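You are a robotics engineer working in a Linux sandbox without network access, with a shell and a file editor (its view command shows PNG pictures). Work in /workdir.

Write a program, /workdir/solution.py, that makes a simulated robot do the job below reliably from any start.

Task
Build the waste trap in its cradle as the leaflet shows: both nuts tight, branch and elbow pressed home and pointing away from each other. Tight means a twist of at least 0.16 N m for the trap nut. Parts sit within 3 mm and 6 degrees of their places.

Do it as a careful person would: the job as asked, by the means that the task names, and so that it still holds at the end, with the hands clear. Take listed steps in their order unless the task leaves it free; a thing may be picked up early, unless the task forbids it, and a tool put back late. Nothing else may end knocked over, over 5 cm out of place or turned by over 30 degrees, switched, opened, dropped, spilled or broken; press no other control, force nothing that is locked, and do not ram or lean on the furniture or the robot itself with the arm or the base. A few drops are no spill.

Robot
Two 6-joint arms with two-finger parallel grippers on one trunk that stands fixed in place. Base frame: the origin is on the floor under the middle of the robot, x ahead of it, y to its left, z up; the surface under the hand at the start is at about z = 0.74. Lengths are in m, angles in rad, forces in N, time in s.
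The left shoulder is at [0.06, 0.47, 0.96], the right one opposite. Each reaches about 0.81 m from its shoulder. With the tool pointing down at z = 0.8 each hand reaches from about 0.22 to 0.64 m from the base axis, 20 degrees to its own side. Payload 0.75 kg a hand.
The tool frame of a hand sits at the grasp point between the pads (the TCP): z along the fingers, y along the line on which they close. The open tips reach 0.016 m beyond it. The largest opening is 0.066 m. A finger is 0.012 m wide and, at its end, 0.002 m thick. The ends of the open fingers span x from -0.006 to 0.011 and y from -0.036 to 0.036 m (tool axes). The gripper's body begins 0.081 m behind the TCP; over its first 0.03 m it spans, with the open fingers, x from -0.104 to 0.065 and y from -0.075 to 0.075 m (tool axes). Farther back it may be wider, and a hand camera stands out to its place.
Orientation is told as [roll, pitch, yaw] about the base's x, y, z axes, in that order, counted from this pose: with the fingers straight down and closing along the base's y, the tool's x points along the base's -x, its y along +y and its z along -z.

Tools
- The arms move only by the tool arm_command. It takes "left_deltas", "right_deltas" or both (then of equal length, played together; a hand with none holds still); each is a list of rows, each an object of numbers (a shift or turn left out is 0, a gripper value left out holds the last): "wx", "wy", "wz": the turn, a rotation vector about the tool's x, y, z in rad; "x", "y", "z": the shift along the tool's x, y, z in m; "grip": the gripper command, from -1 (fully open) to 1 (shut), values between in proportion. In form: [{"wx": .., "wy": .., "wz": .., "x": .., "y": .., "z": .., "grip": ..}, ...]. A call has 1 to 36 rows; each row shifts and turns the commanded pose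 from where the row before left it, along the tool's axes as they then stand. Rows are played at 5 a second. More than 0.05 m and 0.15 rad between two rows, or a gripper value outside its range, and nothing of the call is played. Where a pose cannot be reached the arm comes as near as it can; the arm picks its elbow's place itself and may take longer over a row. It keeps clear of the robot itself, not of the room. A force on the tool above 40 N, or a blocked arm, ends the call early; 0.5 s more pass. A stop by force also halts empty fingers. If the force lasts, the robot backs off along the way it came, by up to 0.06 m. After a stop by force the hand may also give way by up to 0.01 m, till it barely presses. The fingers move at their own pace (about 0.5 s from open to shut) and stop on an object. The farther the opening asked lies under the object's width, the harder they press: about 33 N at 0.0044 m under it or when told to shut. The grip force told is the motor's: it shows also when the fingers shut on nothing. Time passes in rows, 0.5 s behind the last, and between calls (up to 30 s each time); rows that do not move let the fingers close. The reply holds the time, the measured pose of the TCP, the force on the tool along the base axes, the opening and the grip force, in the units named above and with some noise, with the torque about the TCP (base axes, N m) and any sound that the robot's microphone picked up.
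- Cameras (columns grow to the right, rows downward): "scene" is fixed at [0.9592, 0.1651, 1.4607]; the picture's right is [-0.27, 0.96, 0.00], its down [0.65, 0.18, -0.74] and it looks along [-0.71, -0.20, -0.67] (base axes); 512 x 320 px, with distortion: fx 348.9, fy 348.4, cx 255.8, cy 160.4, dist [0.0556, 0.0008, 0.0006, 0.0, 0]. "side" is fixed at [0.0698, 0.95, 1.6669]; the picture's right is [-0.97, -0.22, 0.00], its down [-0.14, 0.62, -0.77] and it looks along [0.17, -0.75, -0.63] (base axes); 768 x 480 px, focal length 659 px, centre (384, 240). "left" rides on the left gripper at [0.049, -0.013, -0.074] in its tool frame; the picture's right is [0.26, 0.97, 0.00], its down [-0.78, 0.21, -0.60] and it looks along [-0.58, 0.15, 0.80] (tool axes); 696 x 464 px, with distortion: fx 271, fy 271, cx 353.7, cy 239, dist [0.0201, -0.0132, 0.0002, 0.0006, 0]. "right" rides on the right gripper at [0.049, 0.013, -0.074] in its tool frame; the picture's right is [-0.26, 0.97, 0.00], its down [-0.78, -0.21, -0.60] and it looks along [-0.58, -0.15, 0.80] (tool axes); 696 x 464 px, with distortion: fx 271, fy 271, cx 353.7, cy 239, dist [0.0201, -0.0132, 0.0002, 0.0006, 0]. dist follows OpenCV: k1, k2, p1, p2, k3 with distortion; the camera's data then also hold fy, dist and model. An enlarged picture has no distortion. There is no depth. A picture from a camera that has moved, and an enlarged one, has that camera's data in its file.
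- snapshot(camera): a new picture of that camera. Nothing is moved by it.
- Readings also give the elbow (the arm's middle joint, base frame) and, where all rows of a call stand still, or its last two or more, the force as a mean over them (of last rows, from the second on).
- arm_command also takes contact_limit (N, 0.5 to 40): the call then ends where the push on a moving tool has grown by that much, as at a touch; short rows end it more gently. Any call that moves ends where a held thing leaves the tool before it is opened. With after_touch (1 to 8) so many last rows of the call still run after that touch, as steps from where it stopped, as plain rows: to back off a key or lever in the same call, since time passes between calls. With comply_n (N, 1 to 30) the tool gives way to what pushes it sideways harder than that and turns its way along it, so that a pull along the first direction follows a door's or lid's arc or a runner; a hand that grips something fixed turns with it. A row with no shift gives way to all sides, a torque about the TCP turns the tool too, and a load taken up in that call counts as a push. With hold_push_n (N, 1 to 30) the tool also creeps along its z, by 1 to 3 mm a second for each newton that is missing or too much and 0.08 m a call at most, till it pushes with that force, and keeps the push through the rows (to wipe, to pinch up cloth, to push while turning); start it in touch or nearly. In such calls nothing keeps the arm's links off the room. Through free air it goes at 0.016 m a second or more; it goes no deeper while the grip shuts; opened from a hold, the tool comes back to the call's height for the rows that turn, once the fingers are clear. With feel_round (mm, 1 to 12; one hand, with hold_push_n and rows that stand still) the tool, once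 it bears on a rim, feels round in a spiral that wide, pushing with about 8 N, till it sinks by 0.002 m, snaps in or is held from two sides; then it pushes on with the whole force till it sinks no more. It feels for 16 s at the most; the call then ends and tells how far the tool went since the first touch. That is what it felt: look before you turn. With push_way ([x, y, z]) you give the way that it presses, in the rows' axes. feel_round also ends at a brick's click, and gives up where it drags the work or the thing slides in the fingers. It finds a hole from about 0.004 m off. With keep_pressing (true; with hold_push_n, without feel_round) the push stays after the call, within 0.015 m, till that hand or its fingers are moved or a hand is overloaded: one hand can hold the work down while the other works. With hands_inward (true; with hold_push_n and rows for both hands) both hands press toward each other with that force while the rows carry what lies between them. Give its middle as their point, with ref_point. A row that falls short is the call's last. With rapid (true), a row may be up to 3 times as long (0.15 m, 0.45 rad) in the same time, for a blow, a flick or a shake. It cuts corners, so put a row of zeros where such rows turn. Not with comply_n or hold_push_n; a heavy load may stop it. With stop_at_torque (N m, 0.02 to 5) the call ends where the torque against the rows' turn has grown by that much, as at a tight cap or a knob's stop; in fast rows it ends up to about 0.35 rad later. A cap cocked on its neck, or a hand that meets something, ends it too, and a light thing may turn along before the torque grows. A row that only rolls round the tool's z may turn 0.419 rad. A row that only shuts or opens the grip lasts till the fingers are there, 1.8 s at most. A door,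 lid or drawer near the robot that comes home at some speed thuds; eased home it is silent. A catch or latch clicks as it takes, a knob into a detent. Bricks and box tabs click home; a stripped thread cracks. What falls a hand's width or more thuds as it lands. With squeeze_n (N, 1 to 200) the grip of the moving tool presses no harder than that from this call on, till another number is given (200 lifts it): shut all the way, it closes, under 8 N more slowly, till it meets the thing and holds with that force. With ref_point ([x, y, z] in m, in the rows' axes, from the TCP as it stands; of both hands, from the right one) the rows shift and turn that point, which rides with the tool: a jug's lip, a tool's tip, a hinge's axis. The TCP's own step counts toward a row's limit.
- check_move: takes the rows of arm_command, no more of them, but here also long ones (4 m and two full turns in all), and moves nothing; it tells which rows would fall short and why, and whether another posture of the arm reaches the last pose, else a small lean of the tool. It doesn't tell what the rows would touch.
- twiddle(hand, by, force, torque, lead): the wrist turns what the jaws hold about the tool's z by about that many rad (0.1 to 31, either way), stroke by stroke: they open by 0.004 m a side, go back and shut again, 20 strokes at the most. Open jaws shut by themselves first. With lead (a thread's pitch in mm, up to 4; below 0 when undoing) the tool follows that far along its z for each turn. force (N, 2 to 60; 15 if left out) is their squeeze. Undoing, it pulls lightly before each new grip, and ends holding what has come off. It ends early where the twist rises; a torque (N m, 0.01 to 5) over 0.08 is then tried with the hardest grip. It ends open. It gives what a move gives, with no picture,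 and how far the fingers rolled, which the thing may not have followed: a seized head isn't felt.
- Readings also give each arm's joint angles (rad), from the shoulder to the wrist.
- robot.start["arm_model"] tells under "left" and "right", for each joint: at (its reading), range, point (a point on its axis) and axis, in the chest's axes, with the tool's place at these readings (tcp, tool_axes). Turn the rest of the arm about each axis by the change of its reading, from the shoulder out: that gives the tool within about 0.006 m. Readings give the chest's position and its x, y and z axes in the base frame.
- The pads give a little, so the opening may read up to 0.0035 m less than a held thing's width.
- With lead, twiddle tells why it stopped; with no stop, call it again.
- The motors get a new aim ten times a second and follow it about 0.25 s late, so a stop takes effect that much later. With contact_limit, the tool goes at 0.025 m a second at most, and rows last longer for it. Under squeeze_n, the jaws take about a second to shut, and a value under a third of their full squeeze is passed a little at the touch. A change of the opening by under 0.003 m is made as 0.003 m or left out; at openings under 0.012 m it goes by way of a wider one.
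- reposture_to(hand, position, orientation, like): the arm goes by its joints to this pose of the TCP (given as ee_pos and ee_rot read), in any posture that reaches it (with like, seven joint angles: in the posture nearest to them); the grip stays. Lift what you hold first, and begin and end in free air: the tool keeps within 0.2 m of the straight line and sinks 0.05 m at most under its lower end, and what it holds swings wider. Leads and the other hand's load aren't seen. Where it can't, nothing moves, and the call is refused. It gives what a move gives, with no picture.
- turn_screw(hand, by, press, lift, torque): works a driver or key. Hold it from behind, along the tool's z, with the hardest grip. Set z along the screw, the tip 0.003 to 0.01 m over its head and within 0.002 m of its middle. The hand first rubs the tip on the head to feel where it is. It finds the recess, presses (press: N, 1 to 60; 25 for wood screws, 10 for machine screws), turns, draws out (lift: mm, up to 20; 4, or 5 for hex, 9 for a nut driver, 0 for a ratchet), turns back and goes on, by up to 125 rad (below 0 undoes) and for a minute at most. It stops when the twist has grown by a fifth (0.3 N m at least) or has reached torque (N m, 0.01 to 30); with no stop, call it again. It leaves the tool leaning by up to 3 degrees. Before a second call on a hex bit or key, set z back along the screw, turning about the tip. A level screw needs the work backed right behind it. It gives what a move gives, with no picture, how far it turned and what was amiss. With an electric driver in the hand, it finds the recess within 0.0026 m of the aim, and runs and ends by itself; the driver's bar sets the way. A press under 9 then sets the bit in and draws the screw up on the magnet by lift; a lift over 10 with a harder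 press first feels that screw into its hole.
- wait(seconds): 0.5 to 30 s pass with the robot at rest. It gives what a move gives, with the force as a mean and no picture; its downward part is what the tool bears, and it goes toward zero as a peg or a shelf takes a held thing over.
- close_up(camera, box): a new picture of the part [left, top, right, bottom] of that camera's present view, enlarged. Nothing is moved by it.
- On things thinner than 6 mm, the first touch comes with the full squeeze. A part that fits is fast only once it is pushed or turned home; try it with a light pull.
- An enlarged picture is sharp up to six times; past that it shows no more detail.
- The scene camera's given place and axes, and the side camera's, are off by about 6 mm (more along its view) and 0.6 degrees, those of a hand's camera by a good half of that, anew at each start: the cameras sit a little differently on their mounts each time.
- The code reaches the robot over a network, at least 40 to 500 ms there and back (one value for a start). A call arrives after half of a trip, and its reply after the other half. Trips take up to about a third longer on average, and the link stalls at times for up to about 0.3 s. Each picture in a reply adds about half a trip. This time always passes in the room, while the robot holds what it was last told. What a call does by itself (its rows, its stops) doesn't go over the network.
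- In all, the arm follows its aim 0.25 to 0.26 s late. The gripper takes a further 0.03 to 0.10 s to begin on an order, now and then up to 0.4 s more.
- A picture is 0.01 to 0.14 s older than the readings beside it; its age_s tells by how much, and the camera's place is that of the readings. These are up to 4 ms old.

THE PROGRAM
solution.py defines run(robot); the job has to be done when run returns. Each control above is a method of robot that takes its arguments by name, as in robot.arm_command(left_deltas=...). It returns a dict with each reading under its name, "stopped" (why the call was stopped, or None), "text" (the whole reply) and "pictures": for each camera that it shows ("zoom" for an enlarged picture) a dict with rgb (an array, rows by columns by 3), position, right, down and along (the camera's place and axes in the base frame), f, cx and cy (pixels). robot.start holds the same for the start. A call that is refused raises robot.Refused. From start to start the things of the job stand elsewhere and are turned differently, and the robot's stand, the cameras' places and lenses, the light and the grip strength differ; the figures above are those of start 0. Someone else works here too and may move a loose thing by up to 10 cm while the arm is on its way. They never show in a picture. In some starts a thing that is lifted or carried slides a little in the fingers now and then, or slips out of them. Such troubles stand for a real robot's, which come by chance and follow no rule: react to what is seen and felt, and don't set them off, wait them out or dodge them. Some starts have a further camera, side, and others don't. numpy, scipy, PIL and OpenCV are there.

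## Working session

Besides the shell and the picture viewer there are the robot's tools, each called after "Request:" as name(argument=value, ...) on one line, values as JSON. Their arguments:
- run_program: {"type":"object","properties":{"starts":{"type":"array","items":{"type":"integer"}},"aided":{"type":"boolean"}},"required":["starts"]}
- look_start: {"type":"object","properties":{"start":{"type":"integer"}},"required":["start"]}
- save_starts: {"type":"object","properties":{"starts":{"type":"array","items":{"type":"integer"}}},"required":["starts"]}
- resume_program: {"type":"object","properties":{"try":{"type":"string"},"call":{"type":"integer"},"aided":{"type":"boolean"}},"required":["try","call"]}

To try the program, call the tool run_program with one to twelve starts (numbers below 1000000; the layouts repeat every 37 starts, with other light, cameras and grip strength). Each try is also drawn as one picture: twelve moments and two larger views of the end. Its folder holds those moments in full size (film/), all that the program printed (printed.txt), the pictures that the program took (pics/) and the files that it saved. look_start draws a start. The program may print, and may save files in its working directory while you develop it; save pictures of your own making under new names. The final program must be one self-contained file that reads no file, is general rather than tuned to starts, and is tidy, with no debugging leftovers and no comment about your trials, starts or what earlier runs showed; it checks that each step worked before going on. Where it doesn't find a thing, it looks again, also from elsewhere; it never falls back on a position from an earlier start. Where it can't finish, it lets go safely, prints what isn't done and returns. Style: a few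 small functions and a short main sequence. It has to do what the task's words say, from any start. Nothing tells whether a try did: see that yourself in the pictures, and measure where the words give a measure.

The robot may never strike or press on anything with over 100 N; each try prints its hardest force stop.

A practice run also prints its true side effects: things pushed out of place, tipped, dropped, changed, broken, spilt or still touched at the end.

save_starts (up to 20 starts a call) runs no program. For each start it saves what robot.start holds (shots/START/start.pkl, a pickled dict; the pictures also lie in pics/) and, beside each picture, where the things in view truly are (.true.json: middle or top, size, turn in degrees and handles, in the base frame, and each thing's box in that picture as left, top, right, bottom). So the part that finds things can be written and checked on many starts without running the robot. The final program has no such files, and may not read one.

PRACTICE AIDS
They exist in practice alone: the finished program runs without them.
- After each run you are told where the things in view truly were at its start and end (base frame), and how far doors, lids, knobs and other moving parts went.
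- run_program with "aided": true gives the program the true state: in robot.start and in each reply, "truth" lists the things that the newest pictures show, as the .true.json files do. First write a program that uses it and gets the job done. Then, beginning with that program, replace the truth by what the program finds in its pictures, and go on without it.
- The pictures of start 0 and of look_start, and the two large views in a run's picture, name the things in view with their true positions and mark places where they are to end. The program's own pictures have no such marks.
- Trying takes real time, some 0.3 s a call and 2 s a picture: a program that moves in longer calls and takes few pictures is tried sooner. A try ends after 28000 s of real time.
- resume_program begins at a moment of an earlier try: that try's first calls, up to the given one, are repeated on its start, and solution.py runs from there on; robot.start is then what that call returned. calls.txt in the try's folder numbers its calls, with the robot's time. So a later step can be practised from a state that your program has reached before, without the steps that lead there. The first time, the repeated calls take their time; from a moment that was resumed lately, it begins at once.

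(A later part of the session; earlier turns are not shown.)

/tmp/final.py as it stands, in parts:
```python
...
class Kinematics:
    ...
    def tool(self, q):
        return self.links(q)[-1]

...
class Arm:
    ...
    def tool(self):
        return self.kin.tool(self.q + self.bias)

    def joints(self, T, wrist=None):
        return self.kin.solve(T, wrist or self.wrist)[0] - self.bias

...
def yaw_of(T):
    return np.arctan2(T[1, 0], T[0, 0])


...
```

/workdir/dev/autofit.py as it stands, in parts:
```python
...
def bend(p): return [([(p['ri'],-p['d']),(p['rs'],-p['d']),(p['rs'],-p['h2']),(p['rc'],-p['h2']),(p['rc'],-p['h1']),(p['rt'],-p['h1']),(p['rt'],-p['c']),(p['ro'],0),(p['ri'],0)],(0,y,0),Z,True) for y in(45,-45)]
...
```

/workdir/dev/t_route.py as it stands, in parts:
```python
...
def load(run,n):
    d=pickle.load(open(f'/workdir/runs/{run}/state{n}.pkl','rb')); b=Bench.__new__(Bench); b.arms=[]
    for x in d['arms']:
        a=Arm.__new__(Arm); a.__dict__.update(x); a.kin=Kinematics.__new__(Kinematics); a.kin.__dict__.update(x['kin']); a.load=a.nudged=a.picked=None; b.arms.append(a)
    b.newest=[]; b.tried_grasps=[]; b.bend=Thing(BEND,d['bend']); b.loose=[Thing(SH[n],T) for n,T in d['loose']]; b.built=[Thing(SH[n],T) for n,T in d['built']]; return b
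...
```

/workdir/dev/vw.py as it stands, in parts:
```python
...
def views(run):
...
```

```bash
cd /workdir; cat src/80_handling.py
```

```text
# ---------------------------------------------------------------- picking and placing

def standoff(bench, arm, tool, wrist):
    """A tool pose drawn back till no part is beside or between the fingers, as far as there is room."""
    x, y, z = apply(inv(tool), np.vstack([thing.skin for thing in bench.things()])).T
    nearest = z[(np.abs(x - .005) < .02) & (np.abs(y) < .046) & (z > -.08)].min(initial=-.003)
    tools = tool @ shift(np.outer(np.linspace(-.045, nearest - .042, 6), Z))
    room = bench.clearance(tools, hand_points(OPEN))
    free = (arm.kin.ease(tools, wrist) > .1) & (room > min(room[0], .01) - .003)
    return tools[np.flatnonzero(free).max(initial=0)]


def reach(bench, thing, planner):
    """Sets the open fingers about a part, planning anew till it is seen to lie as expected. Returns the grasp."""
    for _ in range(5):
        grasp = planner()
        if not grasp:
            raise Trouble("no hand can get at it")
        arm, planned = grasp.arm, thing.at @ grasp.at
        arm.grip(opening(grasp.width))
        bench.travel(arm, arm.joints(standoff(bench, arm, planned, grasp.wrist), grasp.wrist))
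        watch(bench, arm, thing, .03)
        change = inv(planned) @ thing.at @ grasp.at
        if norm(change[:3, 3]) < .012 and norm(rotvec(change)) < 9 * DEG:
            break
    else:
        raise Trouble("it looks different from each side")
    bench.tried_grasps.append(planned)
    move_to(arm, thing.at @ grasp.at @ shift(-.022 * Z))
    watch(bench, arm, thing)
    move_to(arm, thing.at @ grasp.at @ shift(-.004 * (grasp.width < .01) * Z))
    align(bench, thing, grasp)
    return grasp


def watch(bench, arm, thing, span=.012):
    if relook(bench, arm, thing, span) is False and relook(bench, arm, thing, 2 * span) is False:
        raise Trouble("it is no longer where it was")


def move_to(arm, T):
    if norm(rotvec(inv(arm.tool) @ T)) > 20 * DEG:
        raise Trouble("it does not lie as it seemed to")
    if not arm.glide(arm.line(T, .006)):
        raise Trouble("the hand met something")


def align(bench, thing, grasp):
    """Corrects the fingers till they are seen at their place about a part."""
    arm, within = grasp.arm, np.array([2, 2, .55] if grasp.width < .01 else [2.5, 2.5, 2.5]) * MM
    for attempt in range(14):
        relook(bench, arm, thing, .012)
        miss = apply(grasp.at, TIP) - apply(inv(thing.at) @ arm.tool, TIP)
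        log('  miss', miss * 1e3)  #D
        if (np.abs(miss) < within * (1 + attempt / 12)).all():
            return
        if norm(miss) < .007:
            arm.nudge(thing.at @ grasp.at, apply(arm.tool, TIP))
        elif attempt < 3:
            move_to(arm, thing.at @ grasp.at)
        else:
            break
    raise Trouble("the fingers do not get to their place")


def clasp(grasp, squeeze=200):
    grasp.arm.grip(0, squeeze_n=squeeze)
    st(grasp.arm, 'shut')  #D
    if not max(grasp.width - .009, .001) < grasp.arm.gap < 1.06 * grasp.width + .003:
        raise Trouble("the fingers did not close on it")


def let_go(bench, arm):
    """Opens the fingers and draws them clear. From a pinch they open wide, which frees a tip that is wedged in."""
    pinch, arm.load = arm.gap < .012, None
    arm.grip(.029 if pinch else opening(arm.gap + .002))
    clear = shift(.05 * Z) @ arm.tool if pinch else standoff(bench, arm, arm.tool, arm.wrist)
    arm.glide(arm.line(clear, .005), free=False)
    log('clear', (arm.tool[:3, 3] - clear[:3, 3]) * 1e3)  #D


def carried(arm):
    """The load where it is now."""
    if arm.gap < .001:
        arm.load = None
        raise Trouble("it has slipped out of the fingers")
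    return Thing(arm.load.shape, arm.tool @ arm.load.at)


def sight(bench, arm, *points):
    """Corrects the load's pose in the hand from a picture that also shows some points. Returns the picture."""
    load = carried(arm)
    view, others = arm.look(np.vstack([load.skin, *points]), .015), bench.around(load)
    results = [view.fit(load, others)]
    for angle in np.array([0, -12, 12, -25, 25]) * DEG if results[0][1] < .62 else ():
        pivot = arm.tool @ about(PAD, turn(Y, angle)) @ inv(arm.tool)
        seen, score = view.track(Thing(load.shape, pivot @ load.at), others, .012)
        results.append((seen, score - .04))
    load, score = best_of(results, 1)[0]
    log('  load %.2f' % score, 'gap', arm.gap, (inv(arm.tool) @ load.at - arm.load.at)[:3, 3] * 1e3, load.at[:2, 2] / DEG)  #D
    if not points: draw(view, [load], 'sight', bench)  #D
    if score > .38:
        arm.load.at = inv(arm.tool) @ load.at
    return view


def sightings(bench, arm, seat):
    """Yields, picture after picture, where the load and the seat's mouth are. The base may be mostly hidden."""
    nuts = [part for part in bench.built if part.shape is NUT and seat.base.distance(part.middle) < .02]
    base, others = Thing(joined(seat.base, *nuts), seat.base.at), bench.around(seat.base, *nuts)
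    while True:
        view = sight(bench, arm, apply(base.at, seat.mouth) + WASHER.skin - .02 * Z)
        load = carried(arm)
        seen, score = view.fit(base, [load, *others], freedom=(.001, .005))
        if score < .8:
            farther, better = view.fit(base, [load, *others], ROUGH, (.005, .02))
            seen, score = (farther, better) if better > score + .08 else (seen, score)
        log('  base %.2f' % score, apply(seen.at - seat.base.at, seat.mouth) * 1e3, seen.at[:2, 2] / DEG); draw(view, [load, seen], 'sight', bench)  #D
        if score > .4 and abs(apply(seen.at - seat.base.at, seat.mouth)[2]) < .007:
            base = seen
        yield load, apply(base.at, seat.mouth)


def draw_in(bench, arm):
    """Brings a load that hangs near the table's edge in over the board, as far as the way is free."""
    place = apply(inv(bench.bend.at), carried(arm).middle)
    way = bench.bend.at[:3, :3] @ (place.clip([-.14, -.27, -1], [1, .27, 1]) - place)
    tools = shift(np.outer(np.linspace(0, 1, 12), way + .25 * norm(way) * Z)) @ arm.tool
    room = bench.clearance(tools, np.vstack([hand_points(arm.gap), arm.load.skin]))
    free = np.logical_and.accumulate((room > min(room[0], .012) - .003) & (arm.kin.ease(tools, arm.wrist) > .1))
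    inside = tools[np.flatnonzero(free).max(initial=0)]
    log('DRAW IN', way * 1e3, free.sum(), room * 1e3)  #D
    if norm(inside - arm.tool) > .02:
        arm.glide(arm.line(inside))


def pick(bench, thing, seat):
    """Lifts a loose part in a grasp that suits a seat. Returns the arm."""
    grasp = reach(bench, thing, lambda: plan(bench, thing, seat))
    arm = grasp.arm
    clasp(grasp)
    bench.loose.remove(thing)
    arm.picked, arm.load = thing, Thing(thing.shape, inv(arm.tool) @ thing.at)
    arm.glide(arm.line(shift(.03 * Z) @ arm.tool))
    draw_in(bench, arm)
    sight(bench, arm)
    log('FREE', apply(inv(arm.load.at), finger_points(0, [TIP[2]]))[..., 2].min() * 1e3)  #D
    if thing.shape is WASHER and apply(inv(arm.load.at), finger_points(0, [TIP[2]]))[..., 2].min() < .0022:
        raise Trouble("it is pinched too deep to go over the pipe")
    return arm


def carry(bench, arm, seats):
    """Brings the load over the handiest of some seats, and returns that seat."""
    ways = [placing(bench, arm, inv(arm.load.at)[None], arm.gap, seat) for seat in seats]
    i = np.argmin([cost[0] + .5 * i for i, (cost, _, _) in enumerate(ways)])
    (cost,), (tool,), (wrist,) = ways[i]
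    if not np.isfinite(cost):
        raise Trouble("it can't be brought to its seat as it is held")
    log('carry', i, cost, wrist, 'lean %.0f' % (angle_between(tool[:3, 2], -Z) / DEG), 'yaw %.0f' % (yaw_of(tool @ arm.load.at) / DEG))  #D
    bench.travel(arm, arm.joints(shift(.024 * Z) @ tool, wrist))
    return seats[i]


def lower(bench, arm, seat):
    """Guides the load onto its base by sight and down along it. If it tips in the fingers, or a few pushes don't
    start it, it is lifted clear and aimed anew. A washer is only started and slides on by itself."""
    pushes, lifting, soft = 0, False, arm.load.shape is WASHER
    for attempt, (load, mouth) in zip(range(40), sightings(bench, arm, seat)):
        lip, axis = (load.at @ inv(seat.rest))[:3, 3], load.at[:3, 2]
        aside, height, leeway = norm((lip - mouth)[:2]), lip[2] - mouth[2], attempt / 20 * DEG
        over = shift(mouth - lip) @ about(lip, swing(axis, Z)) @ arm.tool
        clear = not attempt or not pushes and height > .0005
        if clear:
            lifting, hanging = False, arm.load.at[:3, 2]
        caught = lifting or angle_between(hanging, arm.load.at[:3, 2]) > (1.2 if soft else 2) * DEG + leeway
        log('lower', (lip - mouth) * 1e3, ((arm.aim - arm.q) * 1e3).round(), 'tip %.1f' % (angle_between(hanging, arm.load.at[:3, 2]) / DEG))  #D
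        if soft and pushes and not caught and aside < .0016 and height < min(-.0028 + .0003 * pushes, -.0017):
            return
        if not soft and height < -.0035 and aside < min(-height, .006):
            arm.glide(arm.line(shift(-seat.depth * Z) @ over, .004), free=False)
            return
        if height > .003 and (arm.kin.tool(arm.q) - arm.kin.tool(arm.aim))[2, 3] > .016:
            raise Trouble("something is in its way")
        if height > .009 or aside > .005 or clear and angle_between(axis, Z) > 1.6 * DEG + leeway:
            rise = .012 if aside > .005 and height <= .009 else .006
            arm.glide(arm.line(shift(rise * Z) @ over, .004), free=height > .009)
            pushes = 0
        elif pushes < 4 and not caught and aside < (.003 if height < -.001 else .0016 if pushes else .0011):
            arm.nudge(shift(min(height - .002, -.002 if soft else -.004) * Z) @ over, lip)
            pushes += 1
        else:
            arm.nudge(shift(.0025 * Z) @ over, lip)
            pushes, lifting = 0, caught or pushes > 3
    raise Trouble("it does not find its seat")


def put_down(bench, arm, seats):
    """Sets the load on the board, as a loose part. If it meets something on its way down, it goes elsewhere."""
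    while True:
        seat = carry(bench, arm, seats)
        sight(bench, arm)
        load, above = carried(arm), arm.tool
        level = about(load.middle, swing(load.at[:3, :3] @ seat.rest[2, :3], Z))
        arm.glide(arm.line(shift((BOARD - apply(level, load.skin)[:, 2].min()) * Z) @ level @ above, .004), free=False)
        st(arm, 'put down'); log((carried(arm).skin[:, 2].min() - BOARD) * 1e3)  #D
        seats = [other for other in seats if norm(other.mouth - seat.mouth) > .05]
        if carried(arm).skin[:, 2].min() < BOARD + .011 or not seats:
            break
        arm.glide(arm.line(shift(.02 * Z) @ above, .006), free=False)
    bench.loose.append(carried(arm))
    let_go(bench, arm)


def free_hands(bench):
    """Leaves the hands empty and clear of the work."""
    for arm in bench.arms:
        with contextlib.suppress(Trouble):
            if arm.load:
                arm.glide(arm.line(shift(.03 * Z) @ arm.tool, .006), free=False)
                put_down(bench, arm, spare_seats(bench, arm.picked))
        with contextlib.suppress(Trouble):
            if not is_parked(arm):
                let_go(bench, arm)
                bench.steer(arm, parking(arm))


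def relay(bench, thing):
    """Moves a part to where it is easier to take."""
    seats = spare_seats(bench, thing)
    plans = [plan(bench, thing, seat) for seat in seats]
    i = np.argmin([grasp.cost + .5 * i if grasp else np.inf for i, grasp in enumerate(plans)])
    log('RELAY', i, seats[i].mouth)  #D
    put_down(bench, pick(bench, thing, seats[i]), seats[i:] + seats[:i])


def bring(bench, shape, seat):
    """Finds a part and sets it on its base, by way of the board if no single grasp will do."""
    def handy(part):
        grasp = plan(bench, part, seat)
        return bool(grasp) and grasp.cost < CRAMPED

    for relays_left in (2, 1, 0):
        thing = locate(bench, shape, apply(seat.base.at, seat.mouth), handy)
        if handy(thing) or not relays_left:
            break
        relay(bench, thing)
    arm = pick(bench, thing, seat)
    carry(bench, arm, [seat])
    if not follow(bench, arm):
        raise Trouble("the trap is not to be seen under it")
    lower(bench, arm, seat)
    st(arm, 'down')  #D
    bench.newest = [carried(arm)]
    let_go(bench, arm)


def spot_on_seat(bench, arm, shape, seat, yaw):
    """The part that a picture shows somewhere on its way down the base, or None."""
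    def rated(thing, score):
        return thing, score * min(view.share(thing, others) / .3, 1)

    poses = [shift(final_place(seat)[:3, 3] + height * Z) @ T for T in (AROUND if shape is ELBOW else [turn(Z, yaw)])
             for height in np.arange(-.001, seat.depth + seat.home + .004, .006)]
    if shape is WASHER:
        poses += list(shift(apply(seat.base.at, seat.mouth)) @ AROUND[::2] @ COCKED)
    view = arm.look(apply(np.array(poses), shape.skin[::9]).reshape(-1, 3), .015)
    others = [seat.base, *bench.around(seat.base, *bench.newest)]
    seen = best_of([rated(*view.fit(Thing(shape, at), others, ROUGH, (.004, lean)))
                    for at in poses for lean in ((.01, .3) if shape is WASHER else (.1,))], 1)[0][0]
    seen, score = rated(*view.orient(seen, others))
    log('SEAT', NAMES[shape], '%.2f' % score, (seen.at - final_place(seat))[:2, 3] * 1e3, 'short %.1f' % (shortfall(seen, seat) * 1e3), seen.at[:2, 2] / DEG, 'yaw %.1f' % (yaw_of(inv(seat.rest) @ seen.at) / DEG), 'share %.2f' % view.share(seen, others)); draw(view, [seen], 'seat', bench)  #D
    there = is_real(view, seen, score - .05) and shortfall(seen, seat) > -.008
    return Thing(shape, steadied(seen, seen.at)) if there else None


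def on_seat(bench, shape, seat):
    """Looks for a part on its base, if need be from several sides. One that only lies on top counts as loose.
    The branch's spigot is believed only where it was expected, or where it is seen twice."""
    yaws, found, trap_seen = [yaw_of(thing.at) for thing in bench.newest], None, False
    for swivel in (0, 45, -45):
        target = apply(final_place(seat), shape.middle) + (seat.depth + seat.home) / 2 * Z
        arm = bench.nearest_arm(target)
        arm.grip(OPEN)
        bench.travel(arm, bench.viewpoint(arm, target, .19, 20, swivel))
        trap_seen |= follow(bench, arm)
        seen = spot_on_seat(bench, arm, shape, seat, yaws[0] if yaws else 0)
        if seen:
            found = seen
            if shape is not BRANCH or any(abs(wrap(yaw - yaw_of(seen.at))) < 20 * DEG for yaw in yaws):
                break
            yaws.append(yaw_of(seen.at))
    if not found and not trap_seen:
        raise Trouble("the trap is no longer where it was")
    bench.newest = []
    if found:
        high_side = shortfall(found, seat) + .021 * norm(found.at[:2, 2])
        seated = norm((found.at - final_place(seat))[:2, 3]) < .01 and high_side < seat.depth + seat.home - .0015
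        (bench.newest if seated else bench.loose).append(found)
    return found if bench.newest else None


# ---------------------------------------------------------------- finishing a part on its base

def yaw_of(T):
    return np.arctan2(T[1, 0], T[0, 0])


def arc(arm, thing, angle, drop=0):
    """Joint angles that swing the tool about a part's upright axis."""
    parts = np.linspace(0, 1, int(abs(angle) / .12) + 2)[1:]
    return arm.joints(shift(-drop * parts[:, None] * Z) @ about(thing.at[:3, 3], turn(Z, angle * parts)) @ arm.tool)


def sink(bench, thing, seat):
    """Tells whether a part is down. If not, it is taken again and eased down."""
    if shortfall(thing, seat) < .004:
        return True
    grasp = reach(bench, thing, lambda: swing_plan(bench, thing, seat))
    clasp(grasp)
    grasp.arm.glide(grasp.arm.line(shift((seat.home - shortfall(thing, seat)) * Z) @ grasp.arm.tool, .004), free=False)
    let_go(bench, grasp.arm)
    return False


def shove(bench, washer, seat):
    """Tells whether a washer is down. If not, a fingertip on either side of the pipe pushes it there."""
    if shortfall(washer, seat) < .007:
        return True
    pipe, top = seat.base, apply(inv(seat.base.at), washer.skin)[:, 2].max()
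    drop = top - (seat.mouth[2] - seat.depth) - .008
    arm = reach(bench, pipe, lambda: poke_plan(bench, pipe, top + .004, .044, drop, washer)).arm
    start = arm.tool
    for depth in (*np.arange(.014, drop, .02), drop):
        arm.glide(arm.line(shift(-depth * Z) @ start, .004), free=False)
        st(arm, 'shoved')  #D
        if arm.tool[2, 3] > start[2, 3] - depth + .005:
            break
    let_go(bench, arm)
    return False


def stroke(arm, path, twists):
    """Turns a nut along a path. Tells whether it met a firm twist; `twists` gathers the readings of free running."""
    for piece in np.array_split(path, (len(path) + 6) // 7):
        whole = arm.glide(piece, free=False, stop_at_torque=.22)
        torque = arm.reply[arm.name + "_moment"][2]
        log('   piece', whole, torque, arm.gap)  #D
        if not whole or torque > np.median(twists or [.2]) + .22:
            return whole or "torque" in (arm.reply["stopped"] or "")
        twists.append(torque)
    return False


def tighten(bench, nut, seat):
    """Screws a nut down, stroke by stroke, till it is deep on its thread and firm in two strokes running."""
    if shortfall(nut, seat) > seat.home + .006:
        return sink(bench, nut, seat)
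    grasp = reach(bench, nut, lambda: swing_plan(bench, nut, seat, -240 * DEG))
    arm, twists, firm, first = grasp.arm, [], 0, shortfall(nut, seat)
    for _ in range(int(10 * np.pi / -grasp.swing) + 4):
        clasp(grasp, 15)
        angle = max(grasp.swing, -35 * DEG) if firm else grasp.swing
        path = np.vstack([arm.q, arc(arm, nut, angle, -.003 * angle / (2 * np.pi))])
        firm = firm + 1 if stroke(arm, path[1:], twists) else 0
        done = norm(path - arm.q, axis=1).argmin()
        st(arm, 'stroke %d/%d h %.1f firm %d' % (done, len(path), (nut.at[2, 3] - RIM) * 1e3, firm))  #D
        if firm > 1 and shortfall(nut, seat) < max(.0045, first - .0055):
            let_go(bench, arm)
            return True
        arm.grip(OPEN)
        arm.glide(path[done::-1])
        align(bench, nut, grasp)
    raise Trouble("it does not get tight")


def twist(bench, thing, seat):
    """Tells whether a part on its pipe points the right way. If not, it is turned as far as one grasp allows."""
    miss = yaw_of(seat.rest @ inv(thing.at))
    if abs(miss) < 3 * DEG:
        return True
    grasp = reach(bench, thing, lambda: swing_plan(bench, thing, seat, miss))
    clasp(grasp)
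    before = grasp.arm.tool
    grasp.arm.glide(arc(grasp.arm, thing, grasp.swing), free=False)
    thing.at = thing.at @ turn(Z, rotvec(grasp.arm.tool @ inv(before))[2])
    st(grasp.arm, 'twisted %.1f' % (rotvec(grasp.arm.tool @ inv(before))[2] / DEG))  #D
    let_go(bench, grasp.arm)
    return False


def press(arm):
    """Pushes harder and harder till a snap is heard, or with all that the arm gives. Tells whether the hand held."""
    start = arm.tool[2, 3]
    for force in (8, 14, 18, 22, 26, 30):
        arm.push(force)
        st(arm, 'press %d' % force)  #D
        snapped, slipped = "snap" in arm.reply["text"], arm.tool[2, 3] < start - .035
        if snapped or slipped or arm.reply["stopped"]:
            break
    arm.relax()
    return snapped or not slipped


def press_home(bench, thing, seat):
    """Aims the branch or the elbow and presses it home: the elbow in the grip, the branch with the tips in its bore."""
    if not twist(bench, thing, seat):
        return False
    if thing.shape is BRANCH:
        arm = reach(bench, thing, lambda: poke_plan(bench, thing, .068, .028, .016, thing)).arm
        try:
            pressed = press(arm)
        finally:
            arm.grip(.012)
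            arm.glide(arm.line(shift(.05 * Z) @ arm.tool, .005), free=False)
    else:
        grasp = reach(bench, thing, lambda: swing_plan(bench, thing, seat))
        clasp(grasp)
        pressed = press(grasp.arm)
        let_go(bench, grasp.arm)
    thing = on_seat(bench, thing.shape, seat)
    return pressed and thing and shortfall(thing, seat) < .003 and abs(yaw_of(inv(seat.rest) @ thing.at)) < 4.5 * DEG
```

```bash
cd /workdir; cat src/90_main.py
```

```text
# ---------------------------------------------------------------- the job

def install(bench, shape, seat, finish):
    """Brings a part to its seat and finishes it there; each further try goes by what is seen on the seat."""
    bench.tried_grasps, troubles = [], collections.Counter()
    for attempt in range(16):
        try:
            thing = on_seat(bench, shape, seat) if attempt else None
            if not thing:
                bring(bench, shape, seat)
            elif finish(bench, thing, seat):
                bench.newest = []
                bench.built.append(Thing(shape, final_place(seat)))
                save_state(bench, NAMES[shape])  #D
                return bench.built[-1]
        except Trouble as trouble:
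            log('TROUBLE', NAMES[shape], trouble); print('trouble', NAMES[shape], trouble)  #D
            troubles[str(trouble)] += 1
            if troubles[str(trouble)] >= trouble.tries:
                raise
            free_hands(bench)
    raise Trouble("it does not stay in its place")


def build(bench):
    """Follows the leaflet: pipes, washers, nuts, branch, elbow. The long pipe goes over the blue band."""
    find_bend(bench)
    side = calibrate(bench)
    survey(bench, bench.bend.middle, lambda: not bench.missing())
    save_state(bench, 'calibrated')  #D
    ways, lengths = (side, -side), (.105, .072)
    pipes = [install(bench, shape, Seat(bench.bend, .045 * way * Y, .03), sink)
             for shape, way in zip((LONG_PIPE, SHORT_PIPE), ways)]
    for pipe, length in zip(pipes, lengths):
        install(bench, WASHER, Seat(pipe, length * Z, length - .03), shove)
    for pipe, length in zip(pipes, lengths):
        install(bench, NUT, Seat(pipe, length * Z, length - .0475, .0094, shift(-.0195 * Z)), tighten)
    for shape, pipe, length, way in zip((BRANCH, ELBOW), pipes, lengths, ways):
        outward = turn(Z, yaw_of(bench.bend.at) + way * np.pi / 2)
        install(bench, shape, Seat(pipe, length * Z, .012, .008, outward), press_home)


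STEPS = ["long pipe", "short pipe", "first washer", "second washer", "first nut", "second nut", "branch", "elbow"]


def run(robot):
    bench = Bench(robot)
    try:
        build(bench)
    except (Trouble, robot.Refused) as trouble:
        step, *rest = STEPS[len(bench.built):]
        print(f"Not done: {step} ({trouble})", *rest, sep=", ")
    finally:
        free_hands(bench)
```

```bash
cd /workdir; cat src/50_bench.py
```

```text
# ---------------------------------------------------------------- the bench and moves across it

TABLE, BOARD, RIM = .74, .758, .863
PLATFORM, SHOULDER = ((-1, -1, 0), (.17, 1, .833)), ((-1, .39, 0), (.14, .55, 1))
FIXTURES = np.array([[(-210, -350, -130), (130, 350, -105)], [(-41, -82, -130), (41, 82, -38)]]
                    + [[(-118, y - 32, -130), (-102, y + 32, -95)] for y in (-150, 150)]
                    + [[(35, y - 15, -130), (65, y + 15, -95)] for y in (-260, -170, 170, 260)]) * MM
PARTS = [LONG_PIPE, SHORT_PIPE, WASHER, WASHER, NUT, NUT, BRANCH, ELBOW]


class Bench:
    """What is known of the work: the bend in its cradle, the loose parts, those built in, and the newest."""

    def __init__(self, robot):
        self.arms = [Arm(robot, name) for name in ("left", "right")]
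        self.bend = Thing(BEND, shift([.47, 0, RIM]))
        self.loose, self.built, self.newest, self.tried_grasps = [], [], [], []

    def things(self, *but):
        return [thing for thing in (self.bend, *self.loose, *self.built, *self.newest) if thing not in but]

    def missing(self, *but):
        known = [thing.shape for thing in self.things(*but)]
        return [shape for shape in dict.fromkeys(PARTS) if known.count(shape) < PARTS.count(shape)]

    def bears(self, thing):
        """Whether a thing lies on the board or on the table."""
        ahead, across, _ = np.abs(apply(inv(self.bend.at), thing.middle))
        return ahead < .24 and across < .46 and TABLE - .012 < thing.skin[:, 2].min() < BOARD + .022

    def around(self, thing, *but):
        """The things that may hide a thing."""
        return [other for other in self.things(thing, *but) if norm(other.middle - thing.middle) < .16]

    def distance(self, points, skip=()):
        """From points to the nearest thing or fixture."""
        local = apply(inv(self.bend.at), points)
        leaflet = np.maximum(.9 * (.19 - local[..., 0] + .5 * (points[..., 2] - TABLE)),
                             np.maximum(np.abs(local[..., 1]) - .3, points[..., 2] - 1.005))
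        robot = np.minimum(box_distance(points, *PLATFORM), box_distance(np.abs(points), *SHOULDER))
        d = np.min([points[..., 2] - TABLE, robot, leaflet], axis=0)
        low = points[..., 2] < RIM
        d[low] = np.min([d[low]] + [box_distance(local[low], *box) for box in FIXTURES], axis=0)
        for thing in self.things(*skip):
            near = ((points - thing.middle) ** 2).sum(-1) < (thing.shape.radius + .04) ** 2
            d[near] = np.minimum(d[near], thing.distance(points[near]))
        return d

    def clearance(self, tools, points, skip=(), slack=0):
        """For tool poses: how far the points that ride on it stay from everything, less some slack for its body."""
        chunks, slack = np.array_split(tools, len(tools) // 400 + 1), slack * (-points[:, 2] / .06).clip(0, 1)
        return np.concatenate([(self.distance(apply(chunk, points), skip) - slack).min(-1) for chunk in chunks])

    def shaded(self, eyes, target, skip=()):
        """For camera places: whether things stand in the way to a point."""
        ways = (eyes - target)[:, None]
        points = target + unit(ways) * np.minimum(np.arange(.045, .16, .01), norm(ways, axis=-1))[..., None]
        return self.distance(points, skip).min(1) < .012

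    def travel(self, arm, q):
        """Takes an arm to joint angles on a clear way, after parking the other one."""
        for other in self.arms:
            if other is not arm and not is_parked(other):
                self.steer(other, parking(other))
        self.steer(arm, q)

    def steer(self, arm, q):
        """Takes an arm to joint angles by the lowest route that is clear, or else by the least tight one."""
        points = np.vstack([hand_points(arm.gap), *([arm.load.skin] if arm.load else [])])
        ends = arm.kin.tool(np.array([arm.q, q]) + arm.bias)
        snug = np.minimum(self.clearance(ends, points), .01) - .003

        def tightness(corners):
            tools = arm.kin.tool(np.vstack([corners[0], *map(arm.course, corners, corners[1:])]) + arm.bias)
            wanted = np.minimum((snug + .4 * norm(tools[:, None, :3, 3] - ends[:, :3, 3], axis=-1)).min(1), .035)
            room = self.clearance(tools, points)
            return (((wanted - room).clip(0) / (room.clip(0) + .003)) ** 2).sum()

        def route(height):
            return (first_good(ways_up(arm, arm.q, height), tightness, 1)
                    + first_good((way[::-1] for way in ways_up(arm, q, height)), tightness, 1))

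        best = first_good(map(route, (0, .92, .97, 1.02, 1.07, 1.12, 1.17)), tightness, .02)
        if tightness(best) > .5: log('ROUTE %.1f' % tightness(best), (arm.kin.tool(np.array(best) + arm.bias)[:, :3, 3] * 1e3).round().tolist())  #D
        for corner in best[1:]:
            arm.jump(corner)

    def nearest_arm(self, point):
        return min(self.arms, key=lambda arm: norm(arm.kin.shoulder - point))

    def viewpoint(self, arm, target, distance, tilt=10, swivel=0, roll=0):
        """Joint angles, near the wished tool angles, from which the camera sees a point past the fingers."""
        tilts, swivels, ranges = (a.ravel() for a in np.meshgrid(np.arange(-20, 61, 10), np.arange(-60, 61, 20),
                                                                 distance + np.arange(5) * .03))
        way = target - arm.kin.shoulder
        tools = turn(Z, np.arctan2(way[1], way[0]) + swivels * DEG) @ leaning(tilts * DEG) @ turn(Z, roll * DEG)
        ahead = arm.mount[:3, 3] + ranges[:, None] * (arm.mount[:3, :3] @ unit([0, -.35, 1]))
        tools[:, :3, 3] = target - (tools[:, :3, :3] @ ahead[..., None])[..., 0]
        fault = np.abs(tilts - tilt) / 10 + np.abs(swivels - swivel) / 20 + (ranges - distance) / .03
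        fault += 100 * np.maximum(.8 - arm.kin.ease(tools), 0)
        fault += 6 * self.shaded(apply(tools, arm.mount[:3, 3]), target)
        fault += 2000 * np.maximum(.03 - self.clearance(tools, hand_points(OPEN)), 0)
        return arm.joints(tools[fault.argmin()], 1)


def leaning(tilt):
    """The tool pointing down and, by the tilt, ahead."""
    return turn(Y, -tilt) @ TOOL_DOWN


def parking(arm):
    return arm.joints(shift(arm.kin.shoulder + [.27, 0, .12]) @ TOOL_DOWN, 1)


def is_parked(arm):
    return np.abs(arm.aim - parking(arm)).max() < .1


def first_good(options, fault, bearable):
    """The first option whose fault is bearable, or else the one with the least."""
    rated = []
    for option in options:
        rated.append((option, -fault(option)))
        if -rated[-1][1] <= bearable:
            break
    return best_of(rated, 1)[0][0]


def ways_up(arm, q, height):
    """Series of joint angles that lead up to a height: at once, or after a step back, up or aside."""
    T, wrist = arm.kin.tool(q + arm.bias), 1 if q[4] >= 0 else -1
    if height - T[2, 3] < .02:
        yield [q]
        return
    yield [q, raised(arm, T, wrist, height)]
    for step in (-.05 * T[:3, 2], *([0, y, .05] for y in (0, .05, -.05, .11, -.11))):
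        if arm.kin.ease(shift(step) @ T, wrist) > .1:
            yield [q, arm.joints(shift(step) @ T, wrist), raised(arm, shift(step) @ T, wrist, height)]


def raised(arm, T, wrist, height):
    """Joint angles for a tool pose that is taken up to a height, and drawn in where the reach ends."""
    inward = unit((arm.kin.shoulder - T[:3, 3]) * [1, 1, 0])
    tools = shift(max(height - T[2, 3], 0) * Z + np.arange(0, .2, .01)[:, None] * inward) @ T
    above = arm.joints(tools[(arm.kin.solve(tools, wrist)[1] > .015).argmax()], wrist)
    return np.clip(above, *(arm.kin.limits + [[.05], [-.05]]))
```

```bash
cd /workdir; ls runs/050_start163 | head -30; grep -n "^24[0-9]\|^25[0-2]" runs/050_start163/calls.txt | cut -c1-400; cat runs/050_start163/printed.txt | tail -30
```

```text
calls.txt
film
film.png
log.txt
pics
printed.txt
solution.py
state135.pkl
state171.pkl
state225.pkl
state97.pkl
v004_bend.jpg
v045_wide.jpg
v046_ident.jpg
v047_ident.jpg
v048_ident.jpg
v051_wide.jpg
v052_ident.jpg
v055_relook.jpg
v056_relook.jpg
v057_wide.jpg
v060_wide.jpg
v061_ident.jpg
v064_wide.jpg
v065_ident.jpg
v068_relook.jpg
v069_wide.jpg
v072_wide.jpg
v076_wide.jpg
v077_ident.jpg
240:240 390.7 s arm_command
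241:241 392.2 s arm_command
242:242 392.4 s close_up
243:243 395.1 s reposture_to
244:244 396.6 s reposture_to
245:245 398.5 s arm_command
246:246 400.1 s reposture_to
247:247 401.4 s arm_command
248:248 404.5 s arm_command
249:249 406.4 s reposture_to
250:250 408.5 s arm_command
251:251 410.3 s reposture_to
252:252 410.9 s close_up
trouble washer the right arm is stopped on its way
trouble washer it is nowhere to be seen
trouble washer it is nowhere to be seen
Not done: second washer (it is nowhere to be seen), first nut, second nut, branch, elbow
```

```bash
cd /workdir; cat dev/t_route.py | head -30; cat > /tmp/a.py <<'E'
import sys; sys.path.insert(0,'dev')
from t_route import *
E
ls runs/050_start163/film; cat dev/rec.py
```

```text
import sys,time; sys.path.insert(0,'/workdir/dev')
from vw import *
def load(run,n):
    d=pickle.load(open(f'/workdir/runs/{run}/state{n}.pkl','rb')); b=Bench.__new__(Bench); b.arms=[]
    for x in d['arms']:
        a=Arm.__new__(Arm); a.__dict__.update(x); a.kin=Kinematics.__new__(Kinematics); a.kin.__dict__.update(x['kin']); a.load=a.nudged=a.picked=None; b.arms.append(a)
    b.newest=[]; b.tried_grasps=[]; b.bend=Thing(BEND,d['bend']); b.loose=[Thing(SH[n],T) for n,T in d['loose']]; b.built=[Thing(SH[n],T) for n,T in d['built']]; return b
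if __name__=='__main__':
    b=load('046_start143',647); V=views('046_start143'); v,(el,),_=V(663); arm=b.arms[1]; b.loose=[]
    tool=v.at@inv(arm.mount); arm.q=arm.joints(tool,1); arm.load=Thing(ELBOW,inv(tool)@el.at); arm.gap=.0455
    v2,_,_=V(668); q=arm.joints(v2.at@inv(arm.mount),1); print(arm.q,q, arm.kin.limits)
    points=np.vstack([hand_points(arm.gap),arm.load.skin])
    b.arms[1].jump=lambda c: print('jump',c,arm.kin.tool(c+arm.bias)[:3,3]); t=time.time(); b.steer(arm,q); print(time.time()-t)
    for h in (1.02,1.12):
      for way in ways_up(arm,arm.q,h):
        tools=arm.kin.tool(np.vstack([way[0],*map(arm.course,way,way[1:])])+arm.bias)
        print(h,(arm.kin.tool(np.array(way)+arm.bias)[:,:3,3]*1e3).round().tolist()); print('  hand',(b.clearance(tools,hand_points(arm.gap))*1e3).round().astype(int).tolist()); print('  load',(b.clearance(tools,arm.load.skin)*1e3).round().astype(int).tolist())
    print(tool, arm.kin.solve(tool)[1])
00_0s.png
01_28s.png
02_54s.png
03_100s.png
04_157s.png
05_225s.png
06_265s.png
07_330s.png
08_409s.png
09_506s.png
10_628s.png
11_736s.png

import pickle, sys, time
np.set_printoptions(precision=2,suppress=True,linewidth=200)
LOG=open('log.txt','w')
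def log(*a): print(*a,file=LOG,flush=True); NP[0]+=bool(a) and a[0] is not None and str(a[0])=='REFUSED'
NP=[0]
ROBOT=[None]; VIEWS=open('views.pkl','wb')
def draw(view,things,tag='',bench=None):
    im=view.rgb[...,::-1].copy(); n=ROBOT[0]._n-1-NP[0]
    for th in things:
        P,_=view.visible(th,[o for o in things if o is not th]+([o for o in bench.around(th) if norm(o.middle-th.middle)>.015 or o.shape is not th.shape] if bench else []))
        for u in view.project(apply(th.at,P)): cv2.circle(im,tuple(np.rint(u*16).astype(int)),10,(0,255,0),-1,cv2.LINE_AA,4)
    cv2.imwrite(f'v{n:03d}_{tag}.jpg',im); log('   #',n,tag)
    pickle.dump(dict(n=n,tag=tag,at=view.at,f=view.f,centre=view.centre,tint=view.tint,free=np.packbits(view.free),things=[(NAMES.get(t.shape,'bend'),t.at) for t in things],known=[(NAMES[t.shape],t.at) for t in bench.things()] if bench else []),VIEWS); VIEWS.flush()
def save_state(b,tag=''):
    n=b.arms[0].robot._n-1-NP[0]; log('== state',n,tag)
    pickle.dump(dict(arms=[{k:(v.__dict__ if k=='kin' else v) for k,v in a.__dict__.items() if k not in('robot','load','picked')} for a in b.arms],bend=b.bend.at,loose=[(NAMES[t.shape],t.at) for t in b.loose],built=[(NAMES[t.shape],t.at) for t in b.built]),open('state%d.pkl'%n,'wb'))
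def load_state(robot,path):
    d=pickle.load(open(path,'rb')); b=Bench.__new__(Bench); b.arms=[]; S={v:k for k,v in NAMES.items()}
    for x in d['arms']:
        a=Arm.__new__(Arm); a.__dict__.update(x); a.kin=Kinematics.__new__(Kinematics); a.kin.__dict__.update(x['kin']); a.robot=robot; a.load=a.nudged=None; b.arms.append(a)
    b.newest=[]; b.tried_grasps=[]; b.bend=Thing(BEND,d['bend']); b.loose=[Thing(S[n],T) for n,T in d['loose']]; b.built=[Thing(S[n],T) for n,T in d['built']]; return b
NAMES={LONG_PIPE:'long',SHORT_PIPE:'short',WASHER:'washer',NUT:'nut',BRANCH:'branch',ELBOW:'elbow',BEND:'bend'}
def st(arm,tag=''):
    r=arm.reply; n=arm.name
    log(tag,'t',r['t'],'tcp',arm.tool[:3,3]*1e3,'lead',((arm.aim-arm.q)*1e3).round(),'F',r[n+'_contact_force'],'M',r[n+'_moment'],'gap',r[n+'_finger_gap'],r[n+'_finger_force'],r['stopped'] or '',*[l for l in r['text'].split('\n') if 'sound' in l or 'heard' in l])
def guard(f):
    def run(robot):
        ROBOT[0]=robot
        try: f(robot)
        except Exception: import traceback; log(traceback.format_exc())
    return run
def say(r): log('   >>',[l for l in r['text'].split('\n') if not l.startswith(('left_', 'right_', 'chest', 't:'))])
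```

```bash
cd /workdir; cat > /tmp/a.py <<'E'
import sys; sys.path.insert(0,'/workdir/dev')
from t_route import *
b=load('050_start163',225); arm=b.arms[1]
q=np.array([0.61,-1.12,1.36,0.13,1.11,-0.67]); q2=np.array([0.78,-0.69,0.72,-0.26,1.43,1.05])
print(b.bend.at[:3,3], yaw_of(b.bend.at))
for x in (q,q2): print(arm.kin.tool(x+arm.bias).round(3))
V=views('050_start163'); v,(w,),_=V(242); print(w.at[:3,3], (v.at@inv(arm.mount))[:3,3], arm.joints(v.at@inv(arm.mount),1))
E
python3 /tmp/a.py
```

```text
[ 0.5  -0.05  0.86] -0.0015171563968339877
[[-0.35 -0.93  0.11  0.43]
 [-0.9   0.36  0.24 -0.18]
 [-0.26 -0.02 -0.97  0.97]
 [ 0.    0.    0.    1.  ]]
[[-0.93  0.28  0.25  0.49]
 [ 0.26  0.96 -0.09 -0.11]
 [-0.26 -0.02 -0.96  0.95]
 [ 0.    0.    0.    1.  ]]
[ 0.39 -0.2   0.8 ] [ 0.41 -0.2   0.82] [ 0.57 -0.94  1.64  0.31  0.74 -1.26]
```

View /workdir/runs/050_start163/v242_sight.jpg

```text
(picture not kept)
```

```bash
cd /workdir; sed -n 415,470p runs/050_start184/log.txt | cut -c1-300; echo ------; sed -n 505,560p runs/050_start149/log.txt | cut -c1-300
```

```text
   # 370 relook
  miss [ 0.93  0.5  -2.07]
shut t 668.2 tcp [447.55 -57.18 875.06] lead [  2. -26.  -4.   2.  -0.  -1.] F [-0.3, -0.4, 2.0] M [0.01, -0.17, 0.04] gap 0.0544 15.9 
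STOP stopped in row 3 (left hand): the torque grew by the amount asked; the commanded pose is now the measured one ["left joints allow a turn about the tool's z of: [4.014, -1.92]", 'stopped in row 3 (left hand): the torque grew by the amount asked; the commanded pose is now the measured one']
   piece False -0.16 0.0541
stroke 2/7 h -10.1 firm 2 t 669.9 tcp [447.67 -55.77 877.18] lead [  2. -26.  -0.   2.  -8.  -1.] F [-10.8, 19.4, -0.4] M [-0.25, -0.13, -0.16] gap 0.0541 15.6 stopped in row 3 (left hand): the torque grew by the amount asked; the commanded pose is now the measured one
clear [-0.41  0.56 -3.54]
== state 375 nut
plan nut right cost 1.6 pitch 37 lean 37 [ 0.  0. 15.] 1
relook nut True 0.84 [-0.24 -2.53 -0.66] [289.04 171.16 772.78]
   # 378 relook
plan nut right cost 1.7 pitch 37 lean 37 [ 0.  0. 15.] 1
plan nut right cost 1.7 pitch 37 lean 37 [ 0.  0. 15.] 1
relook nut True 0.82 [-3.05 -1.15  0.3 ] [286.   170.01 773.07]
   # 383 relook
relook nut True 0.81 [ 0.02 -0.56 -1.27] [286.02 169.45 771.8 ]
   # 385 relook
relook nut True 0.86 [ 0.14  0.09 -0.15] [286.16 169.55 771.66]
   # 387 relook
  miss [0.13 0.88 1.23]
shut t 700.6 tcp [286.23 169.42 779.58] lead [  2. -14.  -3.   6.   2.  -4.] F [3.7, 6.3, 3.4] M [-0.29, 0.1, 0.16] gap 0.0537 33.4 
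DRAW IN [20.3   0.27  0.  ] 12 [18.8  19.27 19.73 20.19 20.65 21.11 21.57 22.03 22.5  22.96 23.42 23.88]
  load 0.86 gap 0.0537 [-0.96 -0.19  0.97] [0.08 0.29]
   # 391 sight
FREE 1.720047371121143
carry 0 0.11527745876568132 1 lean 37 yaw 45
JUMP [ 1.08 -0.34  0.56  0.48  1.02 -0.76] [ 1.07 -0.65  0.53  0.43  1.18 -0.67] stopped (right hand): the force on the tool passed its limit at 40 N (the readings are from after the stop); the commanded pose is now the measured one
TROUBLE nut the right arm is stopped on its way
carry 0 1.3394607661366265 1 lean 37 yaw -135
  load 0.91 gap 0.0537 [ 0.02 -0.12  0.18] [ 0.3  -0.42]
   # 397 sight
put down t 718.2 tcp [325.87 -36.6  779.86] lead [ 2. -6. -8. -7. -4.  4.] F [-5.4, -16.5, 6.7] M [-0.29, 0.07, -0.2] gap 0.0537 33.3 
1.8341210552653697
clear [-1.81  1.77  3.13]
clear [-0.7  -0.19 -0.01]
FOLLOW 0.75 [-1.12 -0.25 -0.81] [-0.18  0.14  0.43]
   # 407 follow
SEAT nut 0.14 [7.18 7.68] short -13.4 [-3.43 -0.12] yaw -0.4 share 0.15
   # 408 seat
FOLLOW 0.71 [ 0.83 -0.03 -0.63] [-0.18 -0.22  0.32]
   # 411 follow
SEAT nut 0.44 [-1.54  3.1 ] short -14.0 [ 9.4  14.53] yaw -1.3 share 0.28
   # 412 seat
FOLLOW 0.80 [-1.    1.23 -0.45] [0.12 0.13 0.51]
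   # 415 follow
SEAT nut 0.39 [ 2.74 -2.81] short -11.7 [8.04 3.16] yaw 0.2 share 0.29
   # 416 seat
plan nut right cost 1.6 pitch -0 lean 1 [ 0.  0. 15.] 1
relook nut True 0.74 [ 1.18 -2.61  1.38] [327.94 -40.26 772.94]
   # 419 relook
plan nut right cost 1.3 pitch -0 lean 0 [ 0.  0. 15.] 1
plan nut right cost 1.3 pitch -0 lean 0 [ 0.  0. 15.] 1
relook nut True 0.80 [0.79 2.92 1.22] [328.73 -37.34 774.17]
   # 424 relook
relook nut True 0.85 [-0.77 -0.45 -1.84] [327.96 -37.79 772.33]
   # 426 relook
------
   # 405 relook
  miss [ 0.77 -0.39  1.06]
shut t 608.8 tcp [252.27 352.99 774.45] lead [-1. -2.  2.  5. -0. -0.] F [7.0, 0.0, 5.0] M [-0.2, 0.19, -0.07] gap 0.054 32.9 
DRAW IN [ 12.56 -80.64   0.  ] 12 [26.17 28.02 29.88 31.73 33.59 35.44 37.3  39.15 38.31 37.75 38.69 40.25]
  load 0.80 gap 0.054 [0.92 0.83 0.5 ] [-1.96 -4.27]
   # 409 sight
FREE 5.3284275532862315
carry 0 0.30012002311127395 1 lean 64 yaw -30
REFUSED it found no way there; nothing moved [-0.12 -1.59  2.08  2.11 -1.43 -1.01] [-1.23 -0.82  1.06  1.16  0.96 -1.52]
FOLLOW 0.75 [0.65 0.79 1.07] [-0.1   0.32  0.72]
   # 413 follow
  load 0.93 gap 0.054 [-1.96 -0.52  0.63] [-2.7  -0.55]
  base 0.74 [ 0.83  0.55 -0.  ] [ 0.03 -0.  ]
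   # 414 sight
lower [-1.42 -0.97 20.53] [-3. -5.  4. 15. -3. -6.] tip 0.0
  load 0.97 gap 0.054 [ 0.06 -0.11 -0.14] [ 0.8  -0.13]
  base 0.00 [ 0.83  0.55 -0.  ] [ 0.03 -0.  ]
   # 416 sight
lower [-2.83 -0.14 -0.68] [ 4. -6.  2.  8. -1. -5.] tip 0.1
  load 0.95 gap 0.054 [-0.04 -0.   -0.02] [-0.12 -0.02]
  base 0.00 [ 0.83  0.55 -0.  ] [ 0.03 -0.  ]
   # 418 sight
lower [-0.78 -0.39  1.65] [  4. -18.  -6.   7.   3.  -5.] tip 0.0
  load 0.93 gap 0.054 [0.08 0.   0.02] [0.41 0.4 ]
  base 0.00 [ 0.83  0.55 -0.  ] [ 0.03 -0.  ]
   # 420 sight
lower [ 0.33 -0.92 -1.86] [  5. -20.   7.  12.  -8. -10.] tip 0.2
  load 0.92 gap 0.054 [-0.07 -0.01 -0.03] [0.45 0.37]
  base 0.81 [ 0.98  0.62 -1.09] [-0.03  0.02]
   # 422 sight
lower [-0.15  0.69 -4.99] [  3. -20.   2.  13.  -2.  -4.] tip 0.1
STOP stopped in row 6 (left hand): the force on the tool passed its limit at 40 N (the readings are from after the stop); the commanded pose is now the measured one ["left joints allow a turn about the tool's z of: [4.887, -1.047]", 'stops so far: 1, the hardest at 40 N', 'stopped in row 6 (left han
down t 629.6 tcp [396.64 -45.18 882.66] lead [  0. -18.  -3.   3.  -2.   1.] F [1.1, -2.9, -0.8] M [0.19, -0.09, 0.05] gap 0.0544 32.3 stopped in row 6 (left hand): the force on the tool passed its limit at 40 N (the readings are from after the stop); the commanded pose is now the measured one
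clear [ -0.93   0.54 -10.72]
FOLLOW 0.78 [-0.48  0.06  0.83] [ 0.16 -0.21 -0.  ]
   # 431 follow
SEAT nut 0.79 [-1.68 -0.83] short 10.7 [-0.13 -0.47] yaw -30.9 share 0.52
   # 432 seat
swing nut right -144 of -240 pitch 15 -1.6 [ 0.  0. 15.]
relook nut True 0.77 [ 3.04  0.85 -0.72] [402.37 -46.03 874.93]
   # 435 relook
relook nut True 0.80 [ 0.86  0.15 -0.47] [403.24 -45.88 874.46]
   # 437 relook
relook nut True 0.81 [ 0.58 -0.88 -0.34] [403.82 -46.76 874.12]
   # 439 relook
  miss [-0.2  -0.48  4.05]
relook nut True 0.80 [-1.19  0.79 -0.41] [402.63 -45.97 873.71]
   # 441 relook
  miss [ 0.76 -0.02  0.89]
shut t 659.2 tcp [400.66 -44.63 884.64] lead [ -2. -21.  -3.   4.  -4.  -5.] F [-14.9, -17.1, -0.2] M [0.19, -0.14, -0.03] gap 0.0548 12.5 
   piece True 0.1 0.0548
   piece True 0.0 0.0548
   piece True 0.07 0.0548
stroke 21/22 h -0.8 firm 0 t 666.9 tcp [402.8  -45.3  883.33] lead [ -1.  -5. -18.  -5.   6.   2.] F [-9.8, -16.5, 0.2] M [0.35, -0.04, 0.07] gap 0.0548 12.0 
relook nut True 0.80 [ 0.41  0.22 -0.97] [403.04 -45.75 872.74]
   # 448 relook
```

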